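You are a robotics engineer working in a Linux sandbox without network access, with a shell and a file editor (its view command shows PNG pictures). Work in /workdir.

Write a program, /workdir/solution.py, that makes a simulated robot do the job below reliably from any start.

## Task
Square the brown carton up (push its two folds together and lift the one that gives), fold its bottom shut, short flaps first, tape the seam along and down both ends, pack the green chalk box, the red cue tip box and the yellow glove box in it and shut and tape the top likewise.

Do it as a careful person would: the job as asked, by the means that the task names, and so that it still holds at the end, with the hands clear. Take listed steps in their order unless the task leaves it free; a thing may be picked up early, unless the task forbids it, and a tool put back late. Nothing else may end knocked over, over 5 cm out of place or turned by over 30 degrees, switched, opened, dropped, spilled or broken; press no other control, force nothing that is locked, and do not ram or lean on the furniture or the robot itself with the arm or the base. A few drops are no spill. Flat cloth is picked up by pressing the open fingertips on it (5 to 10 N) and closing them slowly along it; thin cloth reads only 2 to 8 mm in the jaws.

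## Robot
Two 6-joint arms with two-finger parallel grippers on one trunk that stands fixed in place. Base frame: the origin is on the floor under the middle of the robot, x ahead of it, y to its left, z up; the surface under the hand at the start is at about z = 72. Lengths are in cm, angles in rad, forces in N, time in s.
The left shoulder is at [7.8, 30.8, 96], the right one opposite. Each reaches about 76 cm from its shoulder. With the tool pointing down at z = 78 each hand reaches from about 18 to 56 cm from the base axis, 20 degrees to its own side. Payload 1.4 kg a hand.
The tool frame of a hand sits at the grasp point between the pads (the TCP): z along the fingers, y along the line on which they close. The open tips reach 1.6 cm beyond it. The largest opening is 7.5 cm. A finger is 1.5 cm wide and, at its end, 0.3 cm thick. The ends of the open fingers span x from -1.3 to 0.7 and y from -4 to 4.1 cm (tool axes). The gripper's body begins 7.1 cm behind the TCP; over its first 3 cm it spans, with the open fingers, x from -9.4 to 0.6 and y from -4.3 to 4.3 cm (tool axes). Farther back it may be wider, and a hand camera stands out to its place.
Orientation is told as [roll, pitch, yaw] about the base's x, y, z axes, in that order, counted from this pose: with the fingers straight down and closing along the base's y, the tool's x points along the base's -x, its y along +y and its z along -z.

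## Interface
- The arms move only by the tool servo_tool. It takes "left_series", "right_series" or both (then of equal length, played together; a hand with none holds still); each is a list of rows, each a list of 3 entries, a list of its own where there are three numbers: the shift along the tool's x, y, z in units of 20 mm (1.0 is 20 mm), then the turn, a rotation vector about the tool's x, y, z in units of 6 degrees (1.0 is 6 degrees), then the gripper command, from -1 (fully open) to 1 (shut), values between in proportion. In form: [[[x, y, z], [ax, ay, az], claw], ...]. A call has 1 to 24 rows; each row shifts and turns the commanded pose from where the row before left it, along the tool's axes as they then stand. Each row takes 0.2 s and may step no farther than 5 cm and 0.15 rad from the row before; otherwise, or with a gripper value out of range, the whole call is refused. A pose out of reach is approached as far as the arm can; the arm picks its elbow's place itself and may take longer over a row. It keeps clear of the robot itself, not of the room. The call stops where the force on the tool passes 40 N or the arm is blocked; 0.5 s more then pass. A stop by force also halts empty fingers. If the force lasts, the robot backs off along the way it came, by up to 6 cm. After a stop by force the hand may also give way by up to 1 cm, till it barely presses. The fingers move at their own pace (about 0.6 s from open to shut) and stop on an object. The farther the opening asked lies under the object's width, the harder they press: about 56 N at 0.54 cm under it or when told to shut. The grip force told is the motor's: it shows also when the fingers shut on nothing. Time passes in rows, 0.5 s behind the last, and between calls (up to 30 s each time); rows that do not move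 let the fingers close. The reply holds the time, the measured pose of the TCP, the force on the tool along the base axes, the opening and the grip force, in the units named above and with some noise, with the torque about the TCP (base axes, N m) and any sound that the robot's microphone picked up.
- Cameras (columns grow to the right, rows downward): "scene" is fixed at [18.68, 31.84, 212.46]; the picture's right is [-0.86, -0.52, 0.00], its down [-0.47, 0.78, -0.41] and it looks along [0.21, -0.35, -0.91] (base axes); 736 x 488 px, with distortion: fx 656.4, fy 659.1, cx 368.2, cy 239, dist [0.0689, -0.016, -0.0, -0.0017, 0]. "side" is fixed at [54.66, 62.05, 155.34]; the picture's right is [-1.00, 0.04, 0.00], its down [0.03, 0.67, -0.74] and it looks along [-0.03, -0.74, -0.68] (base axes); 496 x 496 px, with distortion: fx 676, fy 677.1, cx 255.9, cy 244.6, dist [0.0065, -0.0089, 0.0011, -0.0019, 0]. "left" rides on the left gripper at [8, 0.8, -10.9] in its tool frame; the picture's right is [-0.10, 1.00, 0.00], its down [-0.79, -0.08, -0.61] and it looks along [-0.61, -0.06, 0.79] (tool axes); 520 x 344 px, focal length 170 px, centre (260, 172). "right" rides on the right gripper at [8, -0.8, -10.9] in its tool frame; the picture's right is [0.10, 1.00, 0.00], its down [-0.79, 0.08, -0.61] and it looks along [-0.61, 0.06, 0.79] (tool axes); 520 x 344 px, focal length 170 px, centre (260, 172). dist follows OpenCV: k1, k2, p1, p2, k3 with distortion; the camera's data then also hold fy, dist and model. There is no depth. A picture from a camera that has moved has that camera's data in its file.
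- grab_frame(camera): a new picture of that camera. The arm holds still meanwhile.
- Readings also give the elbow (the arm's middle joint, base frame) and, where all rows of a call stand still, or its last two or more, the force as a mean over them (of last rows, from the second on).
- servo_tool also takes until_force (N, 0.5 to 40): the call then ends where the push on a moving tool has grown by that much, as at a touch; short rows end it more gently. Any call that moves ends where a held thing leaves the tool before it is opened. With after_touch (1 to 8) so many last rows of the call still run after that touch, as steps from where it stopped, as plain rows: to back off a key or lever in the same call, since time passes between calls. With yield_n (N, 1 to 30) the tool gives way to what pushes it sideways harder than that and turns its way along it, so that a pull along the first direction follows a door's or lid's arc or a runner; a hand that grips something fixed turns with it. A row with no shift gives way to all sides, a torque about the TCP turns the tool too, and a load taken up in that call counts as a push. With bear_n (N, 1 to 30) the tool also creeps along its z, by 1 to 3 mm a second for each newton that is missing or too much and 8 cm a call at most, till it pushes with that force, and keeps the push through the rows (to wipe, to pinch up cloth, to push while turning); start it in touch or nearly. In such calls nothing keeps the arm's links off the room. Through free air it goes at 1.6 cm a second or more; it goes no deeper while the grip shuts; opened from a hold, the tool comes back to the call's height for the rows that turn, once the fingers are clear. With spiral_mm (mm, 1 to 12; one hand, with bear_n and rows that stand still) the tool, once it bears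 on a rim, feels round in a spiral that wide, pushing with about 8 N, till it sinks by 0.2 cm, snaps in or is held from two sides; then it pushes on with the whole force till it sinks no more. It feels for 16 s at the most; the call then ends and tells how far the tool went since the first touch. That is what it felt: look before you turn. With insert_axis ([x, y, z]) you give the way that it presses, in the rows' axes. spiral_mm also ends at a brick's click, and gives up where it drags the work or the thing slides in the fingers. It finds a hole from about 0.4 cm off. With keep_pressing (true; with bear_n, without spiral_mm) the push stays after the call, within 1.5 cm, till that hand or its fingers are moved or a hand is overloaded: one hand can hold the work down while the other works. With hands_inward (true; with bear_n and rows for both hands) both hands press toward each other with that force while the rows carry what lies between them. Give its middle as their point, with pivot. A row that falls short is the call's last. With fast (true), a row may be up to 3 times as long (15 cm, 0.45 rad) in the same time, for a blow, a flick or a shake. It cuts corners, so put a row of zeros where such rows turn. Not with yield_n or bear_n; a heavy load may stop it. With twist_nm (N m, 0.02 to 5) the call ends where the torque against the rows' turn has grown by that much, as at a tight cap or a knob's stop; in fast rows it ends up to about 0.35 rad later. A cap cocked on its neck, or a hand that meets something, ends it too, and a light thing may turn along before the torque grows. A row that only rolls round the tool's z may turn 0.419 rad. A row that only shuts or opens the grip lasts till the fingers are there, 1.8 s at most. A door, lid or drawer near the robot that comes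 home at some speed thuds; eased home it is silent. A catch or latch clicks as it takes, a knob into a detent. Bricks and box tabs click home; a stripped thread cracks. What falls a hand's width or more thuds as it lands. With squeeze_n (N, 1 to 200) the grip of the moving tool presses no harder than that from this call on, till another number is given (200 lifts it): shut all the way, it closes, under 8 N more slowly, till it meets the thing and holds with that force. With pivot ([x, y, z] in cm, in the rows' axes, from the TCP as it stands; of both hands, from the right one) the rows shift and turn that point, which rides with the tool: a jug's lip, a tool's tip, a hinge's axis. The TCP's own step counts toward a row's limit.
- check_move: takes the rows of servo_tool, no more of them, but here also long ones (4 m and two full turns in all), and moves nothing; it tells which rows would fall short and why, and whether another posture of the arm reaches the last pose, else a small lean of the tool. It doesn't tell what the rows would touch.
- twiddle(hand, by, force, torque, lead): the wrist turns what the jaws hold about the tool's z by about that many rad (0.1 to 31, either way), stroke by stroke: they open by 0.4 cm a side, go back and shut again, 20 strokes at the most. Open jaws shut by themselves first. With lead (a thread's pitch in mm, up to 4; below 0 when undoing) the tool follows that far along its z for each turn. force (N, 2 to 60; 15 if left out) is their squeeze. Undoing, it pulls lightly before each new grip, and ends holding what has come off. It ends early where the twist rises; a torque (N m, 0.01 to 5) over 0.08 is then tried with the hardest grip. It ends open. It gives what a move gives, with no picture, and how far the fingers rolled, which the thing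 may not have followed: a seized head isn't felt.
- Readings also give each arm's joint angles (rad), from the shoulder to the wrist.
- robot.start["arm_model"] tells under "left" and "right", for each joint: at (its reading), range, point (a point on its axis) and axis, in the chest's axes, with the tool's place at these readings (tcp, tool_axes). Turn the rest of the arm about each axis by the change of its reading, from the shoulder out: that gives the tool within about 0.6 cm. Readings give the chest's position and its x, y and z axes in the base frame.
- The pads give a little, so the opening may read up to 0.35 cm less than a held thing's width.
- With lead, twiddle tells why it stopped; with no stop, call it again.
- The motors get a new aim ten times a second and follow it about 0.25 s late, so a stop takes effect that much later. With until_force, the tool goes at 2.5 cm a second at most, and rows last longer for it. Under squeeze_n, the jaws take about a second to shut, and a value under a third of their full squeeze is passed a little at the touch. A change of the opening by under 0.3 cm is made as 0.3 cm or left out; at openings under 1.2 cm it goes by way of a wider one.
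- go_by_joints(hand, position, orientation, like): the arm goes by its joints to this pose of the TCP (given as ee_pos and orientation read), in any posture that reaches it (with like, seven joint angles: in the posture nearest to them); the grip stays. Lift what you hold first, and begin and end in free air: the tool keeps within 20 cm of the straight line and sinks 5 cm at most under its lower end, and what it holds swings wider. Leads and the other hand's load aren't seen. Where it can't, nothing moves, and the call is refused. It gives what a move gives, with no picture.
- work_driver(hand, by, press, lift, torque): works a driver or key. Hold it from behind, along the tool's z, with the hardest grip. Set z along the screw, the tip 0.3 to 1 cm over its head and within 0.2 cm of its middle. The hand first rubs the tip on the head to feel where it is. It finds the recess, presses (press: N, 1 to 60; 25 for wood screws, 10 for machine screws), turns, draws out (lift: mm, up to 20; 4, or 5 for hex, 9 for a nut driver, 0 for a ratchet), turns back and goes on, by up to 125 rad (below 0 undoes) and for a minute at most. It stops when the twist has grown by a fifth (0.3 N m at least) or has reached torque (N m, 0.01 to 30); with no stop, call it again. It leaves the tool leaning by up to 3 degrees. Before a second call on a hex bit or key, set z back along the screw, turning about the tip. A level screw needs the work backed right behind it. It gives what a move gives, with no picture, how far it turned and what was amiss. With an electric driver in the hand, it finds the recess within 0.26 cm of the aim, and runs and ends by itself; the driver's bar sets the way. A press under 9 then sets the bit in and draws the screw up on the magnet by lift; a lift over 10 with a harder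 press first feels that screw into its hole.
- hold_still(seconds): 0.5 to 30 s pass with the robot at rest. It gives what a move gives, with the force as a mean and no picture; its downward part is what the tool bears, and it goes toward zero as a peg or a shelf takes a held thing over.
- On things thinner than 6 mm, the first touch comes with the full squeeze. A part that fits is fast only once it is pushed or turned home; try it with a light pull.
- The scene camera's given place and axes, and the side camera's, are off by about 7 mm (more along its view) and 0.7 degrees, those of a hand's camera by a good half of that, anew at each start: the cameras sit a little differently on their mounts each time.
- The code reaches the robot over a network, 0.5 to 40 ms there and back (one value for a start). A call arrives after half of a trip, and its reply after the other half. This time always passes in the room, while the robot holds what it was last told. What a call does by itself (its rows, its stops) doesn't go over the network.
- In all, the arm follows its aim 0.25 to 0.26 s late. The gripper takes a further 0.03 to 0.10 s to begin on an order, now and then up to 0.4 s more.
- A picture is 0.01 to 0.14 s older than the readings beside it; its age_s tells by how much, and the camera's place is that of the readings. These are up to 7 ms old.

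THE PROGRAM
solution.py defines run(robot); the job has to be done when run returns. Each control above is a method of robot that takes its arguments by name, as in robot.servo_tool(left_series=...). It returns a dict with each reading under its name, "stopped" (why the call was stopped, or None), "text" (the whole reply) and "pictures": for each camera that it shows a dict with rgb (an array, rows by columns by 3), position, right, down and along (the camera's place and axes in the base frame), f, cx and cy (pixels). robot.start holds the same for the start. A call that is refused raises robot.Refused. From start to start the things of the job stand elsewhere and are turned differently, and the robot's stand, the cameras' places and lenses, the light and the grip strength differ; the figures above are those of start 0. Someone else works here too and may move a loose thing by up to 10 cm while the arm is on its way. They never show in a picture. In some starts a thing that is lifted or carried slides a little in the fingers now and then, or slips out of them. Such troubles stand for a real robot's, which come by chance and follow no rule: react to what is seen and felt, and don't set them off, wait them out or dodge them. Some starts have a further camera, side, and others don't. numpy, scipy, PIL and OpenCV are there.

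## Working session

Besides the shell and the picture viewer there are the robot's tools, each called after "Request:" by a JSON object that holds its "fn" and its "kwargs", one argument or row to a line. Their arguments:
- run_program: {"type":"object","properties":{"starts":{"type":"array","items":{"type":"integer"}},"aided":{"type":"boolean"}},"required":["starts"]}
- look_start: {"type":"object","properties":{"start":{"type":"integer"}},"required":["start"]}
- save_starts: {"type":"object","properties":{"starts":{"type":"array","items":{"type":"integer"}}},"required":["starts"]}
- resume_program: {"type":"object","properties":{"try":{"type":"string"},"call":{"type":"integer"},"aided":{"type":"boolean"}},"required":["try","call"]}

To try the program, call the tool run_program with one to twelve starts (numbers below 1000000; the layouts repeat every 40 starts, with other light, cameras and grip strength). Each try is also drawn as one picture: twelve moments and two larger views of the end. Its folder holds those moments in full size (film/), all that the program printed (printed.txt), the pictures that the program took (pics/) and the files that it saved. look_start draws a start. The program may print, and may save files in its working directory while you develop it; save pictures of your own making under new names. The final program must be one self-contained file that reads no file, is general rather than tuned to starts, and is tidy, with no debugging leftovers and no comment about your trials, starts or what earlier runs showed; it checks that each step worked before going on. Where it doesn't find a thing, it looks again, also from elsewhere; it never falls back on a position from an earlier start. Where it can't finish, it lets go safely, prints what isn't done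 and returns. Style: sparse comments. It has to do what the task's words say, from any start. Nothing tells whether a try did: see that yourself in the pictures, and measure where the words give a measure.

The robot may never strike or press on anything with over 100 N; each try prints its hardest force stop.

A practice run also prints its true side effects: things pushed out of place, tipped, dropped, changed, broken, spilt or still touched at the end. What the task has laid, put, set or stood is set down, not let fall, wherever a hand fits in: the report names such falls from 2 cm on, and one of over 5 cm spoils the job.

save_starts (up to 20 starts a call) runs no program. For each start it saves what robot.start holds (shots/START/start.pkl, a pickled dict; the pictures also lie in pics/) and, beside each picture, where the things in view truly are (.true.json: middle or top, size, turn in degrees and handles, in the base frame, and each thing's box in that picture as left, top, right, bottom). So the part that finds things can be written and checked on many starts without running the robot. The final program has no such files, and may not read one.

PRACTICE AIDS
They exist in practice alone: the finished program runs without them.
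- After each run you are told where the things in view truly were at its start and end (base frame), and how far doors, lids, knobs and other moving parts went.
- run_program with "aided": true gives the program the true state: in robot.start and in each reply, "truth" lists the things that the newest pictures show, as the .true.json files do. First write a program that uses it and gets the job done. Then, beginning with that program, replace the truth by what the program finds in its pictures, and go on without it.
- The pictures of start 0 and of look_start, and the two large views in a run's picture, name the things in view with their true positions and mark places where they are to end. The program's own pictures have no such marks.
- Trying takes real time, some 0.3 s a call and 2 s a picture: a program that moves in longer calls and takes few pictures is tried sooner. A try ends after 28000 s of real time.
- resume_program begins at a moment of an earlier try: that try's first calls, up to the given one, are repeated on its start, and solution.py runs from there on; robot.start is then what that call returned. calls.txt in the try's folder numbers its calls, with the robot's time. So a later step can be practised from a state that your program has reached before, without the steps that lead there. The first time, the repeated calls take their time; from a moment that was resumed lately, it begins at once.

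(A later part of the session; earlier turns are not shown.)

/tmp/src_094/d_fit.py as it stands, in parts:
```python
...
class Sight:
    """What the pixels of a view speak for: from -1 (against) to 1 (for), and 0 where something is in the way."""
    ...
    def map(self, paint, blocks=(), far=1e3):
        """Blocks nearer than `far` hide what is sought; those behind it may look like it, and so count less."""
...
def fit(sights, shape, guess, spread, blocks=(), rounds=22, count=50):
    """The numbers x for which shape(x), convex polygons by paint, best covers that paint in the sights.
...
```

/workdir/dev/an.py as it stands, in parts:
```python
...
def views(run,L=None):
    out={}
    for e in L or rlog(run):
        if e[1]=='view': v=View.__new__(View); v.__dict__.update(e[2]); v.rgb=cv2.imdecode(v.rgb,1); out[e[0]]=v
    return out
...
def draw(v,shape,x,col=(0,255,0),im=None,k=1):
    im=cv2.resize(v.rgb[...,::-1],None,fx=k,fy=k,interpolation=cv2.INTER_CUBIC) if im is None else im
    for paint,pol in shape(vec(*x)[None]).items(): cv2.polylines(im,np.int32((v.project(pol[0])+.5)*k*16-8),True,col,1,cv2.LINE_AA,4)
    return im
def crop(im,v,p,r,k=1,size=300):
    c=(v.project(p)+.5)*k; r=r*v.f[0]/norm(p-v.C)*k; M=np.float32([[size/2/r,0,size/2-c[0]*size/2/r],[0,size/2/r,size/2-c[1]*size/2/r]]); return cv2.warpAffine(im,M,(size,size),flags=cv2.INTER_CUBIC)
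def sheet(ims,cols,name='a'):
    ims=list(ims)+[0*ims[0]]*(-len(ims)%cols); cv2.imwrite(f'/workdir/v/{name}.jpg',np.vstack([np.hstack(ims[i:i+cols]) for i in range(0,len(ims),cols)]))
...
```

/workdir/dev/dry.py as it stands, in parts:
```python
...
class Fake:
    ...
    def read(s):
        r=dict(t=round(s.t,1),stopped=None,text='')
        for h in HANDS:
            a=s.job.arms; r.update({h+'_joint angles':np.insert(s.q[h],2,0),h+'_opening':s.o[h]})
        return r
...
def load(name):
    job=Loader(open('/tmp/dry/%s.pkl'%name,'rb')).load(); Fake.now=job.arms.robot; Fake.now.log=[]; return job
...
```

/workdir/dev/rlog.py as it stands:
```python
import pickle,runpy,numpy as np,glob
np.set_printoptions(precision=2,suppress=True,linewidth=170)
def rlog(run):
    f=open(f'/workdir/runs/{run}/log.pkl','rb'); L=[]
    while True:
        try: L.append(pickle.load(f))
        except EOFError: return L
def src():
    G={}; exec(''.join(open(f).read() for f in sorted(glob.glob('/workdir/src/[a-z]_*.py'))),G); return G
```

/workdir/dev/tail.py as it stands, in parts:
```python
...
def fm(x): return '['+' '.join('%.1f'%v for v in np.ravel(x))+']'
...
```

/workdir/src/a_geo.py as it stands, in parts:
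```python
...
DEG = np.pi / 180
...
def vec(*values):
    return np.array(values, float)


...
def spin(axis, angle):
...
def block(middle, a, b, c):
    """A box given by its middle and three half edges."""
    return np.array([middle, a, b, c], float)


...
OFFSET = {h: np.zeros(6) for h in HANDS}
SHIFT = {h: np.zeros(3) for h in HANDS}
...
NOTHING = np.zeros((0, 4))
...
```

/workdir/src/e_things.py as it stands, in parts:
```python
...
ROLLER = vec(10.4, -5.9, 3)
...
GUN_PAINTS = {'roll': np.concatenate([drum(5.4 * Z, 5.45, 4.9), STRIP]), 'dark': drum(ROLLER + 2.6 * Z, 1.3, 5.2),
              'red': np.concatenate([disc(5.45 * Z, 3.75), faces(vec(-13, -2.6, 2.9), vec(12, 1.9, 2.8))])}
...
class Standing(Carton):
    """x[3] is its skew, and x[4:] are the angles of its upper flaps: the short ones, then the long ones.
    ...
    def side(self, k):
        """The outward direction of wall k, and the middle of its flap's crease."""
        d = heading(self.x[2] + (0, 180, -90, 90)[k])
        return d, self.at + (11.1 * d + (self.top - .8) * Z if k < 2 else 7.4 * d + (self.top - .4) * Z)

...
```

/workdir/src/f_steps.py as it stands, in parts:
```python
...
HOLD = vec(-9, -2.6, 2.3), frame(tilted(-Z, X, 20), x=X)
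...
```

```bash
cd /workdir; sed -n 60,76p src/c_see.py; cat > /tmp/g5.py <<'E'
from an import *
data=pickle.load(open('/tmp/hold.pkl','rb')); res=[]; ims=[]
ROLL=GUN_PAINTS['roll']
print(ROLL.shape)
for d in data:
    g=d['g']; OFFSET.update(g['OFFSET']); SHIFT.update(g['SHIFT']); V=list(views(None,d['V']).values())
    for v in V: v.arms={h:(a,w,NOTHING) for h,(a,w,_) in v.arms.items()}
    S=[Sight(v,g['white'][v.camera]) for v in V]; c=Standing(g['d']['x'],g['d'].get('upright',False)); GR=d['R']@HOLD[1].T
    def pose(x): Q=GR@spin(1,x[...,3]*DEG); return d['P']-Q@HOLD[0]+x[...,:3]@GR.T,Q
    def mk(pieces,paint):
        def shape(x): p,Q=pose(x); return {paint:p[:,None,None]+pieces@np.swapaxes(Q,1,2)[:,None]}
        return shape
    row=[]
    p,Q=pose(np.zeros(4)); plate=block(p+Q@vec(3,-1.5,.2),9*Q[:,0],5.5*Q[:,1],.3*Q[:,2])
    for k,(sel,paint,pieces,blocks) in enumerate((([0],'roll',ROLL,c.blocks()),([2],'roll',ROLL,[]),([1],'roll',ROLL,[]),([0,2],'roll',ROLL,c.blocks()),([0,1,2],'roll',ROLL,c.blocks()))):
        f=fit([S[i] for i in sel],mk(pieces,paint),np.zeros(4),(.5,.3,1,2),blocks); p,Q=pose(f.x); p0,Q0=pose(np.zeros(4))
        row.append((p+Q@ROLLER-p0-Q0@ROLLER)@c.side(2)[0])
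        if k==4: last=f
    res.append([d['own'],d['car']]+row); print(d['name'],fm(res[-1]) if 0 else np.round(res[-1],1),np.round(last.x,1),'%.2f %.1f'%last[1:3])
    if d['name'] in('101:658','99:801','100:310'):
        for v,s in zip(V,S):
            im=draw(v,mk(ROLL,'roll'),last.x,k=2); p,Q=pose(last.x); ims.append(crop(im,v,p+Q@vec(4,-2,3),11,2,260)); ims.append(crop(cv2.cvtColor(np.uint8(127+127*s.map('roll',c.blocks(),norm(p-v.C))),cv2.COLOR_GRAY2BGR),v,p+Q@vec(4,-2,3),11,1,260))
sheet(ims,6)
r=np.array(res); ok=abs(r[:,0])<2
for k in range(2,7): 
    for nm,t in (('own',r[:,0]),('own+car',r[:,0]+r[:,1])): e=(r[:,k]-t)[ok]; print(k,nm,'bias %.2f sd %.2f max %.2f'%(e.mean(),e.std(),abs(e-e.mean()).max()),end=' | ')
    print()
E
dev/py /tmp/g5.py
```

```text
class Eyes:
    """Takes pictures, and finds from them how the joints and cameras differ from what the robot reads."""

    def __init__(self, arms):
        self.arms, self.mount, self.fix = arms, {}, {camera: np.zeros(6) for camera in (*HANDS, 'scene')}
        self.home = {h: arms.angles(h) for h in HANDS}
        for h in HANDS:
            view, c = View(h, arms.robot.start['pictures'][h]), chain(h, self.home[h])
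            self.mount[h] = (view.C - c.P) @ c.R, c.R.T @ view.A

    def locate(self, view, fix, offset=0, shift=0):
        C, A = view.told
        if view.camera in HANDS:
            h, (at, axes) = view.camera, self.mount[view.camera]
            c = chain(h, joints(h, C - A @ axes.T @ at + SHIFT[h], A @ axes.T)[0] + OFFSET[h] + offset)
            C, A = c.P + shift + c.R @ at, c.R @ axes
        return C + (A @ fix[..., :3, None])[..., 0], A @ Rotation.from_rotvec(fix[..., 3:]).as_matrix()
(18, 4, 3)
81:240 [-0.2  0.1  0.  -0.9 -0.1 -0.8 -0.9] [ 0.3  0.2 -0.5 -4.1] 0.83 1.5
81:550 [-0.2  0.1 -0.2 -4.1 -0.4 -0.9 -1.2] [-0.1  0.1 -0.3 -4.5] 0.78 1.6
82:486 [ 0.3 -0.1  0.3 -4.6  0.1 -0.4 -0.6] [ 0.1  0.1 -0.4 -3.1] 0.71 1.6
83:261 [-0.3 -0.1 -0.5 -5.1 -0.8 -1.9 -1.4] [ 0.3  0.   0.5 -2.8] 0.71 1.2
83:518 [-0.2 -0.2 -0.7 -4.3 -0.8 -1.1 -1. ] [ 0.1  0.1  0.3 -2. ] 0.74 1.3
89:373 [-0.4  0.3 -0.3 -0.8  0.3 -0.5 -0.5] [ 0.2  0.2 -0.5 -3.2] 0.76 1.0
89:743 [-0.1  0.4 -0.4 -4.4  0.2 -1.6 -0.7] [ 0.3  0.1 -0.5 -3.4] 0.76 1.0
90:317 [-0.5  0.3 -0.2 -0.6  0.4 -0.4 -0.4] [ 0.2 -0.1 -0.5 -2.9] 0.74 1.7
90:684 [-0.1  0.3  0.3 -1.2  0.4 -0.8 -0.7] [ 0.3 -0.  -1.  -5. ] 0.77 1.6
91:489 [-0.   0.4  0.8 -2.   0.6 -0.2 -0.2] [ 0.2 -0.1 -1.  -3.8] 0.80 1.6
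92:333 [-0.4  0.1 -0.3 -1.   0.2 -1.  -1.1] [ 0.7  0.1 -0.5 -4.5] 0.87 1.4
92:619 [-0.2  0.1 -0.5 -1.  -0.1 -1.  -1.1] [ 0.7  0.2 -0.3 -4. ] 0.91 1.0
100:310 [-0.8 -0.1 -0.5 -1.1 -0.3 -0.9 -1.1] [ 0.9  0.2  0.  -3.1] 0.90 1.4
100:358 [-0.9 -0.1 -1.  -1.2 -0.2 -1.1 -1.2] [ 0.8  0.1  0.2 -3. ] 0.89 1.4
100:653 [-1.  -0.1 -0.8 -1.2 -0.5 -1.2 -1.2] [ 0.9  0.2  0.2 -3.2] 0.89 1.3
101:239 [ 0.4  0.4  0.7 -4.1  1.2  0.5  0.9] [ 0.3 -0.  -0.2  2.3] 0.64 1.7
101:286 [-0.7  0.4  0.1 -4.2  0.5 -0.1 -0. ] [0.4 0.  0.2 0.5] 0.66 1.6
101:658 [ 0.9  0.5  1.1 -2.9  1.   0.8  0.8] [ 0.5 -0.  -0.9 -0.3] 0.69 1.6
101:705 [-0.3  0.4 -0.6 -1.5  0.1 -0.9 -0.9] [ 0.5  0.1 -0.2 -3.1] 0.76 1.4
84:338 [ 0.4  0.   0.4 -3.6  0.5 -1.1 -0.8] [ 0.4  0.1 -0.9 -5.2] 0.78 1.5
88:334 [-0.5  0.6 -0.5 -0.1 -0.1 -0.2 -0.2] [ 0.1  0.  -0.1 -0.9] 0.91 1.7
88:667 [-0.8  0.7 -0.1 -0.5 -0.4 -0.4 -0.4] [ 0.3  0.1  0.1 -0.8] 0.89 1.7
93:416 [-0.9  0.  -0.6 -0.9 -0.4 -0.9 -0.8] [ 0.5  0.   0.2 -1.9] 0.76 1.6
93:464 [-0.8  0.1 -0.6 -0.9 -0.4 -0.7 -1. ] [ 0.6  0.2  0.1 -2.8] 0.75 1.6
93:795 [-0.4  0.  -0.5 -4.1 -0.4 -0.8 -0.9] [ 0.5 -0.1  0.1 -2.3] 0.75 1.6
95:402 [-0.6  0.1 -0.3 -2.7 -0.2 -1.5 -1.3] [ 0.8  0.1 -0.2 -4.5] 0.78 1.5
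95:456 [-0.6  0.1 -0.4 -2.8  0.  -1.3 -1.3] [ 0.7  0.2 -0.5 -5.5] 0.82 1.5
95:726 [-0.6  0.1 -0.2 -1.2 -0.1 -1.  -1.1] [ 0.5  0.  -0.2 -4. ] 0.88 1.3
98:286 [ 0.5  0.2  0.1 -0.1  0.8 -0.2 -0.2] [ 0.8 -0.1 -0.4 -1.9] 0.78 1.5
98:336 [4.9 0.2 5.  1.4 4.8 4.2 4.2] [-0.4 -0.1 -4.2  0.1] 0.72 1.8
99:262 [-0.  -0.4 -0.4 -5.3 -0.  -0.5 -0.1] [0.3 0.  0.2 0.4] 0.69 1.7
99:801 [ 3.  -0.3  2.9  1.   3.   2.   2.2] [-0.  -0.  -3.  -2.4] 0.76 1.8
99:851 [ 0.2 -0.3 -0.4 -1.1  0.2 -1.1 -1.1] [ 0.5 -0.  -0.6 -4.8] 0.84 1.5
2 own bias 0.09 sd 0.35 max 0.74 | 2 own+car bias -0.06 sd 0.30 max 0.63 | 
3 own bias -1.96 sd 1.82 max 3.34 | 3 own+car bias -2.11 sd 1.78 max 2.85 | 
4 own bias 0.32 sd 0.38 max 0.91 | 4 own+car bias 0.18 sd 0.35 max 0.69 | 
5 own bias -0.46 sd 0.54 max 1.15 | 5 own+car bias -0.61 sd 0.48 max 1.26 | 
6 own bias -0.42 sd 0.49 max 1.09 | 6 own+car bias -0.56 sd 0.41 max 0.90 | 
```

View /workdir/v/a.jpg

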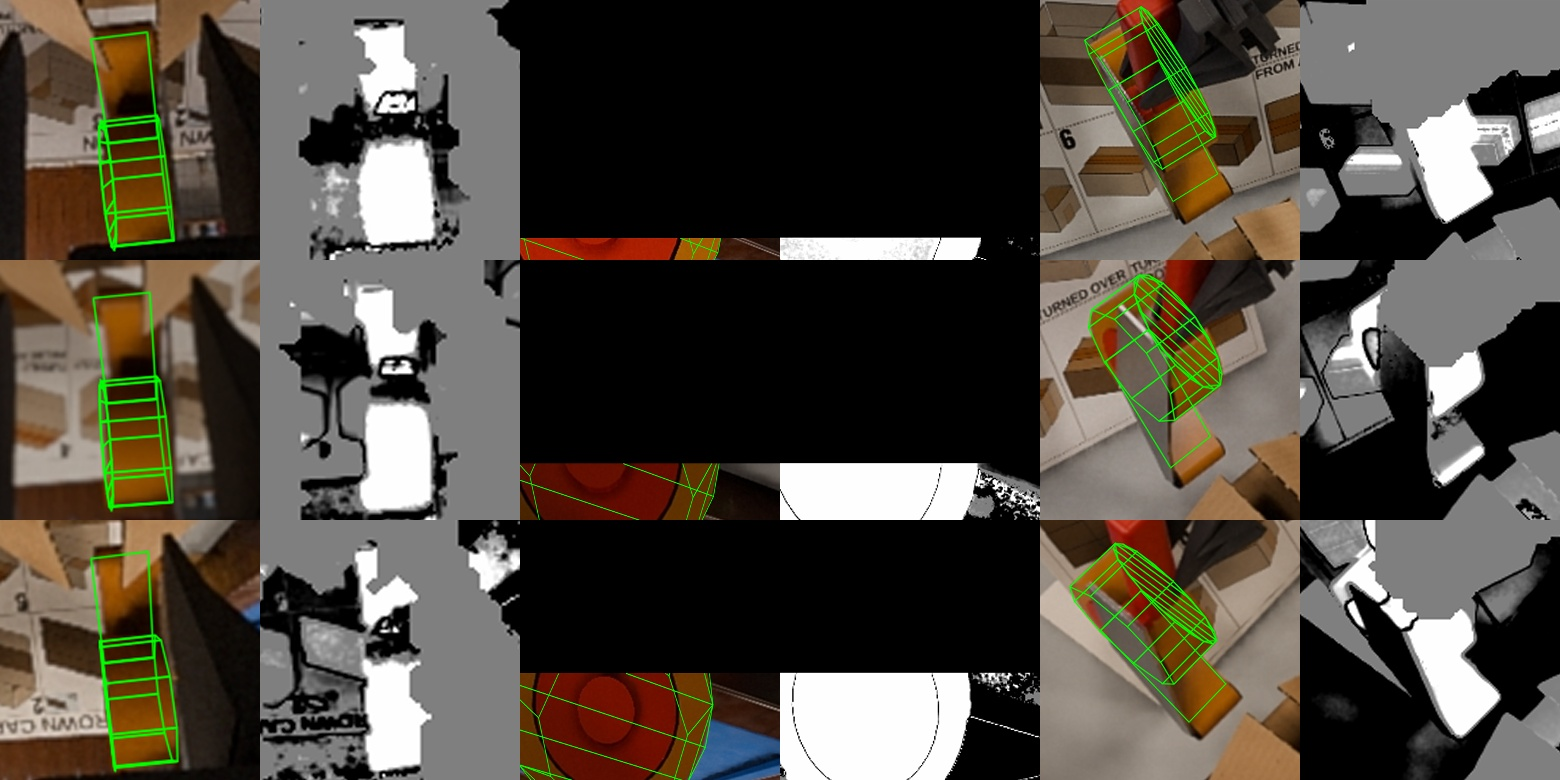

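```bash
cd /workdir; python3 - <<'E'
s=open('/tmp/g5.py').read()
s=s.replace("(([0],'roll',ROLL,c.blocks()),([2],'roll',ROLL,[]),([1],'roll',ROLL,[]),([0,2],'roll',ROLL,c.blocks()),([0,1,2],'roll',ROLL,c.blocks()))","(([0],'roll',ROLL,c.blocks()),([1],'roll',ROLL,[]),([0],'tape',ROLL,c.blocks()),([0,1],'roll',ROLL,[]),([0,1],'roll',ROLL,c.blocks()))")
s=s.replace("; print(d['name'],fm(res[-1]) if 0 else np.round(res[-1],1),np.round(last.x,1),'%.2f %.1f'%last[1:3])","; res[-1].append((row[0]+row[1])/2); (abs(res[-1][0])>.4 and res[-1][0]>0) and print(d['name'],np.round(res[-1],1),np.round(last.x,1),'%.2f %.1f'%last[1:3])").replace('range(2,7)','range(2,8)')
open('/tmp/g6.py','w').write(s)
E
dev/py /tmp/g6.py
```

```text
(18, 4, 3)
101:239 [0.4 0.4 0.7 1.2 0.7 0.9 1.  1. ] [ 0.3 -0.  -0.2  2.3] 0.89 1.1
101:658 [0.9 0.5 1.1 1.  1.1 1.1 1.1 1. ] [ 0.4  0.  -0.7  1.3] 0.89 1.1
98:286 [0.5 0.2 0.1 0.8 0.7 0.7 0.7 0.4] [0.7 0.  0.1 2.4] 0.87 1.1
98:336 [4.9 0.2 5.  4.8 5.4 5.  4.8 4.9] [-0.4 -0.  -4.3  1.6] 0.91 1.0
99:801 [ 3.  -0.3  2.9  3.   3.   2.9  2.9  2.9] [-0.2 -0.  -2.7  0.5] 0.89 1.1
2 own bias 0.09 sd 0.35 max 0.74 | 2 own+car bias -0.06 sd 0.30 max 0.63 | 
3 own bias 0.32 sd 0.38 max 0.91 | 3 own+car bias 0.18 sd 0.35 max 0.69 | 
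4 own bias 0.13 sd 0.30 max 0.76 | 4 own+car bias -0.02 sd 0.19 max 0.35 | 
5 own bias 0.13 sd 0.32 max 0.71 | 5 own+car bias -0.01 sd 0.26 max 0.47 | 
6 own bias 0.11 sd 0.33 max 0.69 | 6 own+car bias -0.04 sd 0.26 max 0.60 | 
7 own bias 0.20 sd 0.33 max 0.78 | 7 own+car bias 0.06 sd 0.28 max 0.49 | 
```

```bash
cd /workdir; sed -n 76,92p src/c_see.py; cat dev/ed.py; cat dev/dry.py | cut -c1-220; grep -n "heard" -r runs/105_start99/trace.txt | sed 's/.*heard/heard/' | sort | uniq -c | sort -rn | head
```

```text
        return C + (A @ fix[..., :3, None])[..., 0], A @ Rotation.from_rotvec(fix[..., 3:]).as_matrix()

    def shoot(self, camera):
        view = View(camera, self.arms.robot.grab_frame(camera=camera)['pictures'][camera])
        view.C, view.A = self.locate(view, self.fix[camera])
        view.arms = {h: (self.arms.angles(h) - OFFSET[h], self.arms.width(h), self.arms.load[h].balls) for h in HANDS}
        return view

    def calibrate(self, views):
        """Fit the joints' offsets and the cameras' mounts to the views; gives the points that they share."""
        I, J, first, second = matches(views)
        arm = np.r_[.3, .3, .4, [.4 * DEG] * 3, vec(.3, .25, .3, 2.5, 2.5, 2.5) * DEG, .45, .45, .15]
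        spread = np.r_[arm, arm, .7, .7, 1, [.7 * DEG] * 3, np.tile(vec(.15, .1, .1, .2, .25, .25) * DEG, len(views))]

        def errors(x, camera):
            """The fingertips are read nearly right at the start, whatever the offsets."""
            x = (x * spread)[..., 15 * (*HANDS, 'scene').index(camera):]
def path(p): return '/workdir/'+p if '.' in p else '/workdir/src/'+p+'.py'
def sub(p,*pairs):
    p=path(p); s=open(p).read()
    for a,b in zip(pairs[::2],pairs[1::2]):
        assert a in s,(p,a); s=s.replace(a,b)
    open(p,'w').write(s)
def between(p,a,b,new):
    p=path(p); s=open(p).read(); i=s.index(a); j=s.index(b,i) if b else len(s); open(p,'w').write(s[:i]+new+s[j:])
"""dry.py starts...: the job on a kinematic robot; perception returns what the steps expect"""
import sys,time,traceback,os; sys.path.insert(0,'/workdir/dev')
os.environ['OMP_NUM_THREADS']=os.environ['OPENBLAS_NUM_THREADS']='1'
from rlog import src
import util,numpy as np,pickle
G=src(); globals().update(G)
class Fake:
    class Refused(Exception): pass
    def __init__(s,n):
        st,s.T=util.load(n); s.start=st; s.t=0; s.calls=0; s.warn={}; s.tag=''; s.sq={h:0 for h in HANDS}
        s.q={h:np.delete(st[h+'_joint angles'],2) for h in HANDS}; s.c={h:chain(h,s.q[h])[:2] for h in HANDS}; s.o={h:7.5 for h in HANDS}
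    def read(s):
        r=dict(t=round(s.t,1),stopped=None,text='')
        for h in HANDS:
            a=s.job.arms; r.update({h+'_joint angles':np.insert(s.q[h],2,0),h+'_opening':s.o[h]})
        return r
    def servo_tool(s,left_series=None,right_series=None,**k):
        S={h:v for h,v in (('left',left_series),('right',right_series)) if v}; s.calls+=1
        for i in range(len(next(iter(S.values())))):
            for h,v in S.items():
                d,a,c=map(np.array,v[i]); p,R=s.c[h]
                assert norm(d)*2<5 and norm(a)*6*DEG<.15,('row too long',h,i,d,a)
                s.c[h]=(p+R@d*2,R@Rotation.from_rotvec(a*6*DEG).as_matrix()); s.o[h]=float((1-c)*3.75); s.q[h],m=joints(h,*s.c[h])
                s.sq[h]=k.get('squeeze_n',s.sq[h] if s.o[h]==0 else 0)
                if s.o[h]==0 and s.sq[h] in (15,200): s.o[h]=5 if s.sq[h]==15 else 2
                for n,x in (('limit',10*m+.1),('guard',guard(h,s.q[h],s.o[h])+.5)):
                    if x<0: key=s.tag+' '+h[0]+n; s.warn[key]=min(s.warn.get(key,0),round(float(x),1))
            x=apart(*[hull(chain(h,s.q[h])) for h in HANDS]); s.t+=.2
            if x<-1 and os.environ.get('TB'): print(round(x,1),[(f.name,f.lineno) for f in traceback.extract_stack()[-6:-1]],s.q)
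            if x<.3: key=s.tag+' arms'; s.warn[key]=min(s.warn.get(key,9),round(float(x),1))
        s.t+=.5; return s.read()
    def hold_still(s,seconds): s.t+=seconds; return s.read()
class Stuck(Exception): pass
def say(*a):
    if os.environ.get('TB'): traceback.print_exc(limit=-3)
    r=Fake.now; r.log.append('!'+str(a[-1])[-14:].replace(' ','_'))
    if sum(x[0]=='!' for x in r.log)==1: save(r.job,'%d_first'%r.n)
    if sum(x==r.log[-1] for x in r.log[-7:])>=3: raise Stuck(a[-1])
G['print']=say
class Saver(pickle.Pickler):
    def persistent_id(s,o):
        if isinstance(o,type) and (G.get(o.__name__) is o and o.__module__ in('builtins',Job.__module__) and o.__name__ not in dir(__builtins__) or o is Fake): return o.__name__
class Loader(pickle.Unpickler):
    def persistent_load(s,k): return globals()[k]
def save(job,name):
    os.makedirs('/tmp/dry',exist_ok=True)
    with open('/tmp/dry/%s.pkl'%name,'wb') as f: Saver(f).dump(job)
def load(name):
    job=Loader(open('/tmp/dry/%s.pkl'%name,'rb')).load(); Fake.now=job.arms.robot; Fake.now.log=[]; return job
Arms.angles=lambda s,h: s.aim[h] if h in s.aim else np.delete(s.read[h+'_joint angles'],2)
Arms.reset=lambda s,h,f=Arms.reset:(f(s,h),s.unsure.update({h:False}))
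edges=pickle.load(open('/workdir/dev/edges.pkl','rb')); edges[38]=vec(48,34,72),heading(-45)
def survey(b):
    r=b.arms.robot; T=r.T; c,e,t=util.flat(T); b.carton.x=vec(*c[:2],bearing(e),2); g=T['red tape gun']
    b.gun.x=vec(*(vec(*g['centre'])+spin(2,g['yaw']*DEG)@[3.75,.85,0])[:2],g['yaw'])
    for box in b.boxes: o=[v for k,v in T.items() if k.startswith(box.paint) and k.endswith('box')][0]; box.x=vec(*o['centre'][:2],o['yaw'])
    for h in HANDS: b.arms.glide(**{h:[TOUR[h][-1]]})
    b.corner,away=edges[r.n]; L=T.get('carton leaflet'); tent=[]
    L=L or dict(yaw=-135,centre=b.corner+57*away+38*np.cross(away,Z))
    if L:
        w=heading(L['yaw']+90); al=np.cross(Z,w); mid=vec(*L['centre'][:2],TABLE)-9.64*w; slope=13.25*Z+4.82*w; back=4*unit(np.cross(slope,al)); back*=np.sign(back@w)
        tent=[block(mid+slope+back,22*al,slope,back),block(mid+15*w+13.25*Z,22*al,5*w,13.25*Z)]
    b.furnish(away,tent); b.loose=[b.carton,b.gun,*b.boxes]; b.fence()
Bench.survey=survey
def glance(b,thing,*a): b.arms.robot.pics+=3; return 0
def identify(b,*s): b.loose[b.loose.index(b.carton)]=b.carton=s[0]; b.look(b.carton)
Bench.identify=identify
Bench.glance=glance; Bench.tape_seen=lambda b,c:np.ones(6)
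def perform(job,thing,planner,f=Job.perform):
    def p():
        plan=planner(); r=job.arms.robot; name=plan.act.__qualname__.split('.')[0]; name='packing' if name=='picking' and job.bench.carton.__dict__.get('upright') else name; r.tag=name
        r.log.append('%s%s:%.1f'%(name[:5] if 'fold' not in name[:4] else name[8:13],thing.name[0] if isinstance(thing,Box) else '',plan.room)); return plan
    return f(job,thing,p)
Job.perform=perform
def one(n,upto=99,first=0):
    if first: job=load('%d_%d'%(n,first)); r=Fake.now
    else: r=Fake.now=Fake(n); r.n=n; r.log=[]; r.pics=0; job=r.job=Job(r); r.start=None
    t=time.time(); ok='ok'
    for i,(name,step) in list(enumerate(job.steps()))[first:upto]:
        r.tag=name; save(job,'%d_%d'%(n,i))
        try: step()
        except (Trouble,Stuck) as e: ok='FAIL %d %s: %s'%(i,name,e); break
        except Exception: ok='CRASH '+name+traceback.format_exc()[-600:]; break
    save(job,'%d_%s'%(n,min(upto,13) if ok=='ok' else 'fail'))
    print(n,ok,'t%.0f pics%d cpu%.0f'%(r.t,r.pics,time.time()-t),' '.join(r.log)[-200:] if ok!='ok' or os.environ.get('V') else ' '.join(x for x in r.log if x[0]=='!' or float(x.split(':')[1])<0),r.warn or '',flush=True)
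if __name__=='__main__':
    for n in sys.argv[1:]: one(int(n),int(os.environ.get('UPTO',99)),int(os.environ.get('FROM',0)))
      8 heard', 'rip')]
      2 heard', 'rip, rip')]
      1 heard', 'snap')]
      1 heard', 'rip, snap')]
      1 heard', 'rip, rip, rip, rip')]
      1 heard', 'rip, rip, rip')]
```

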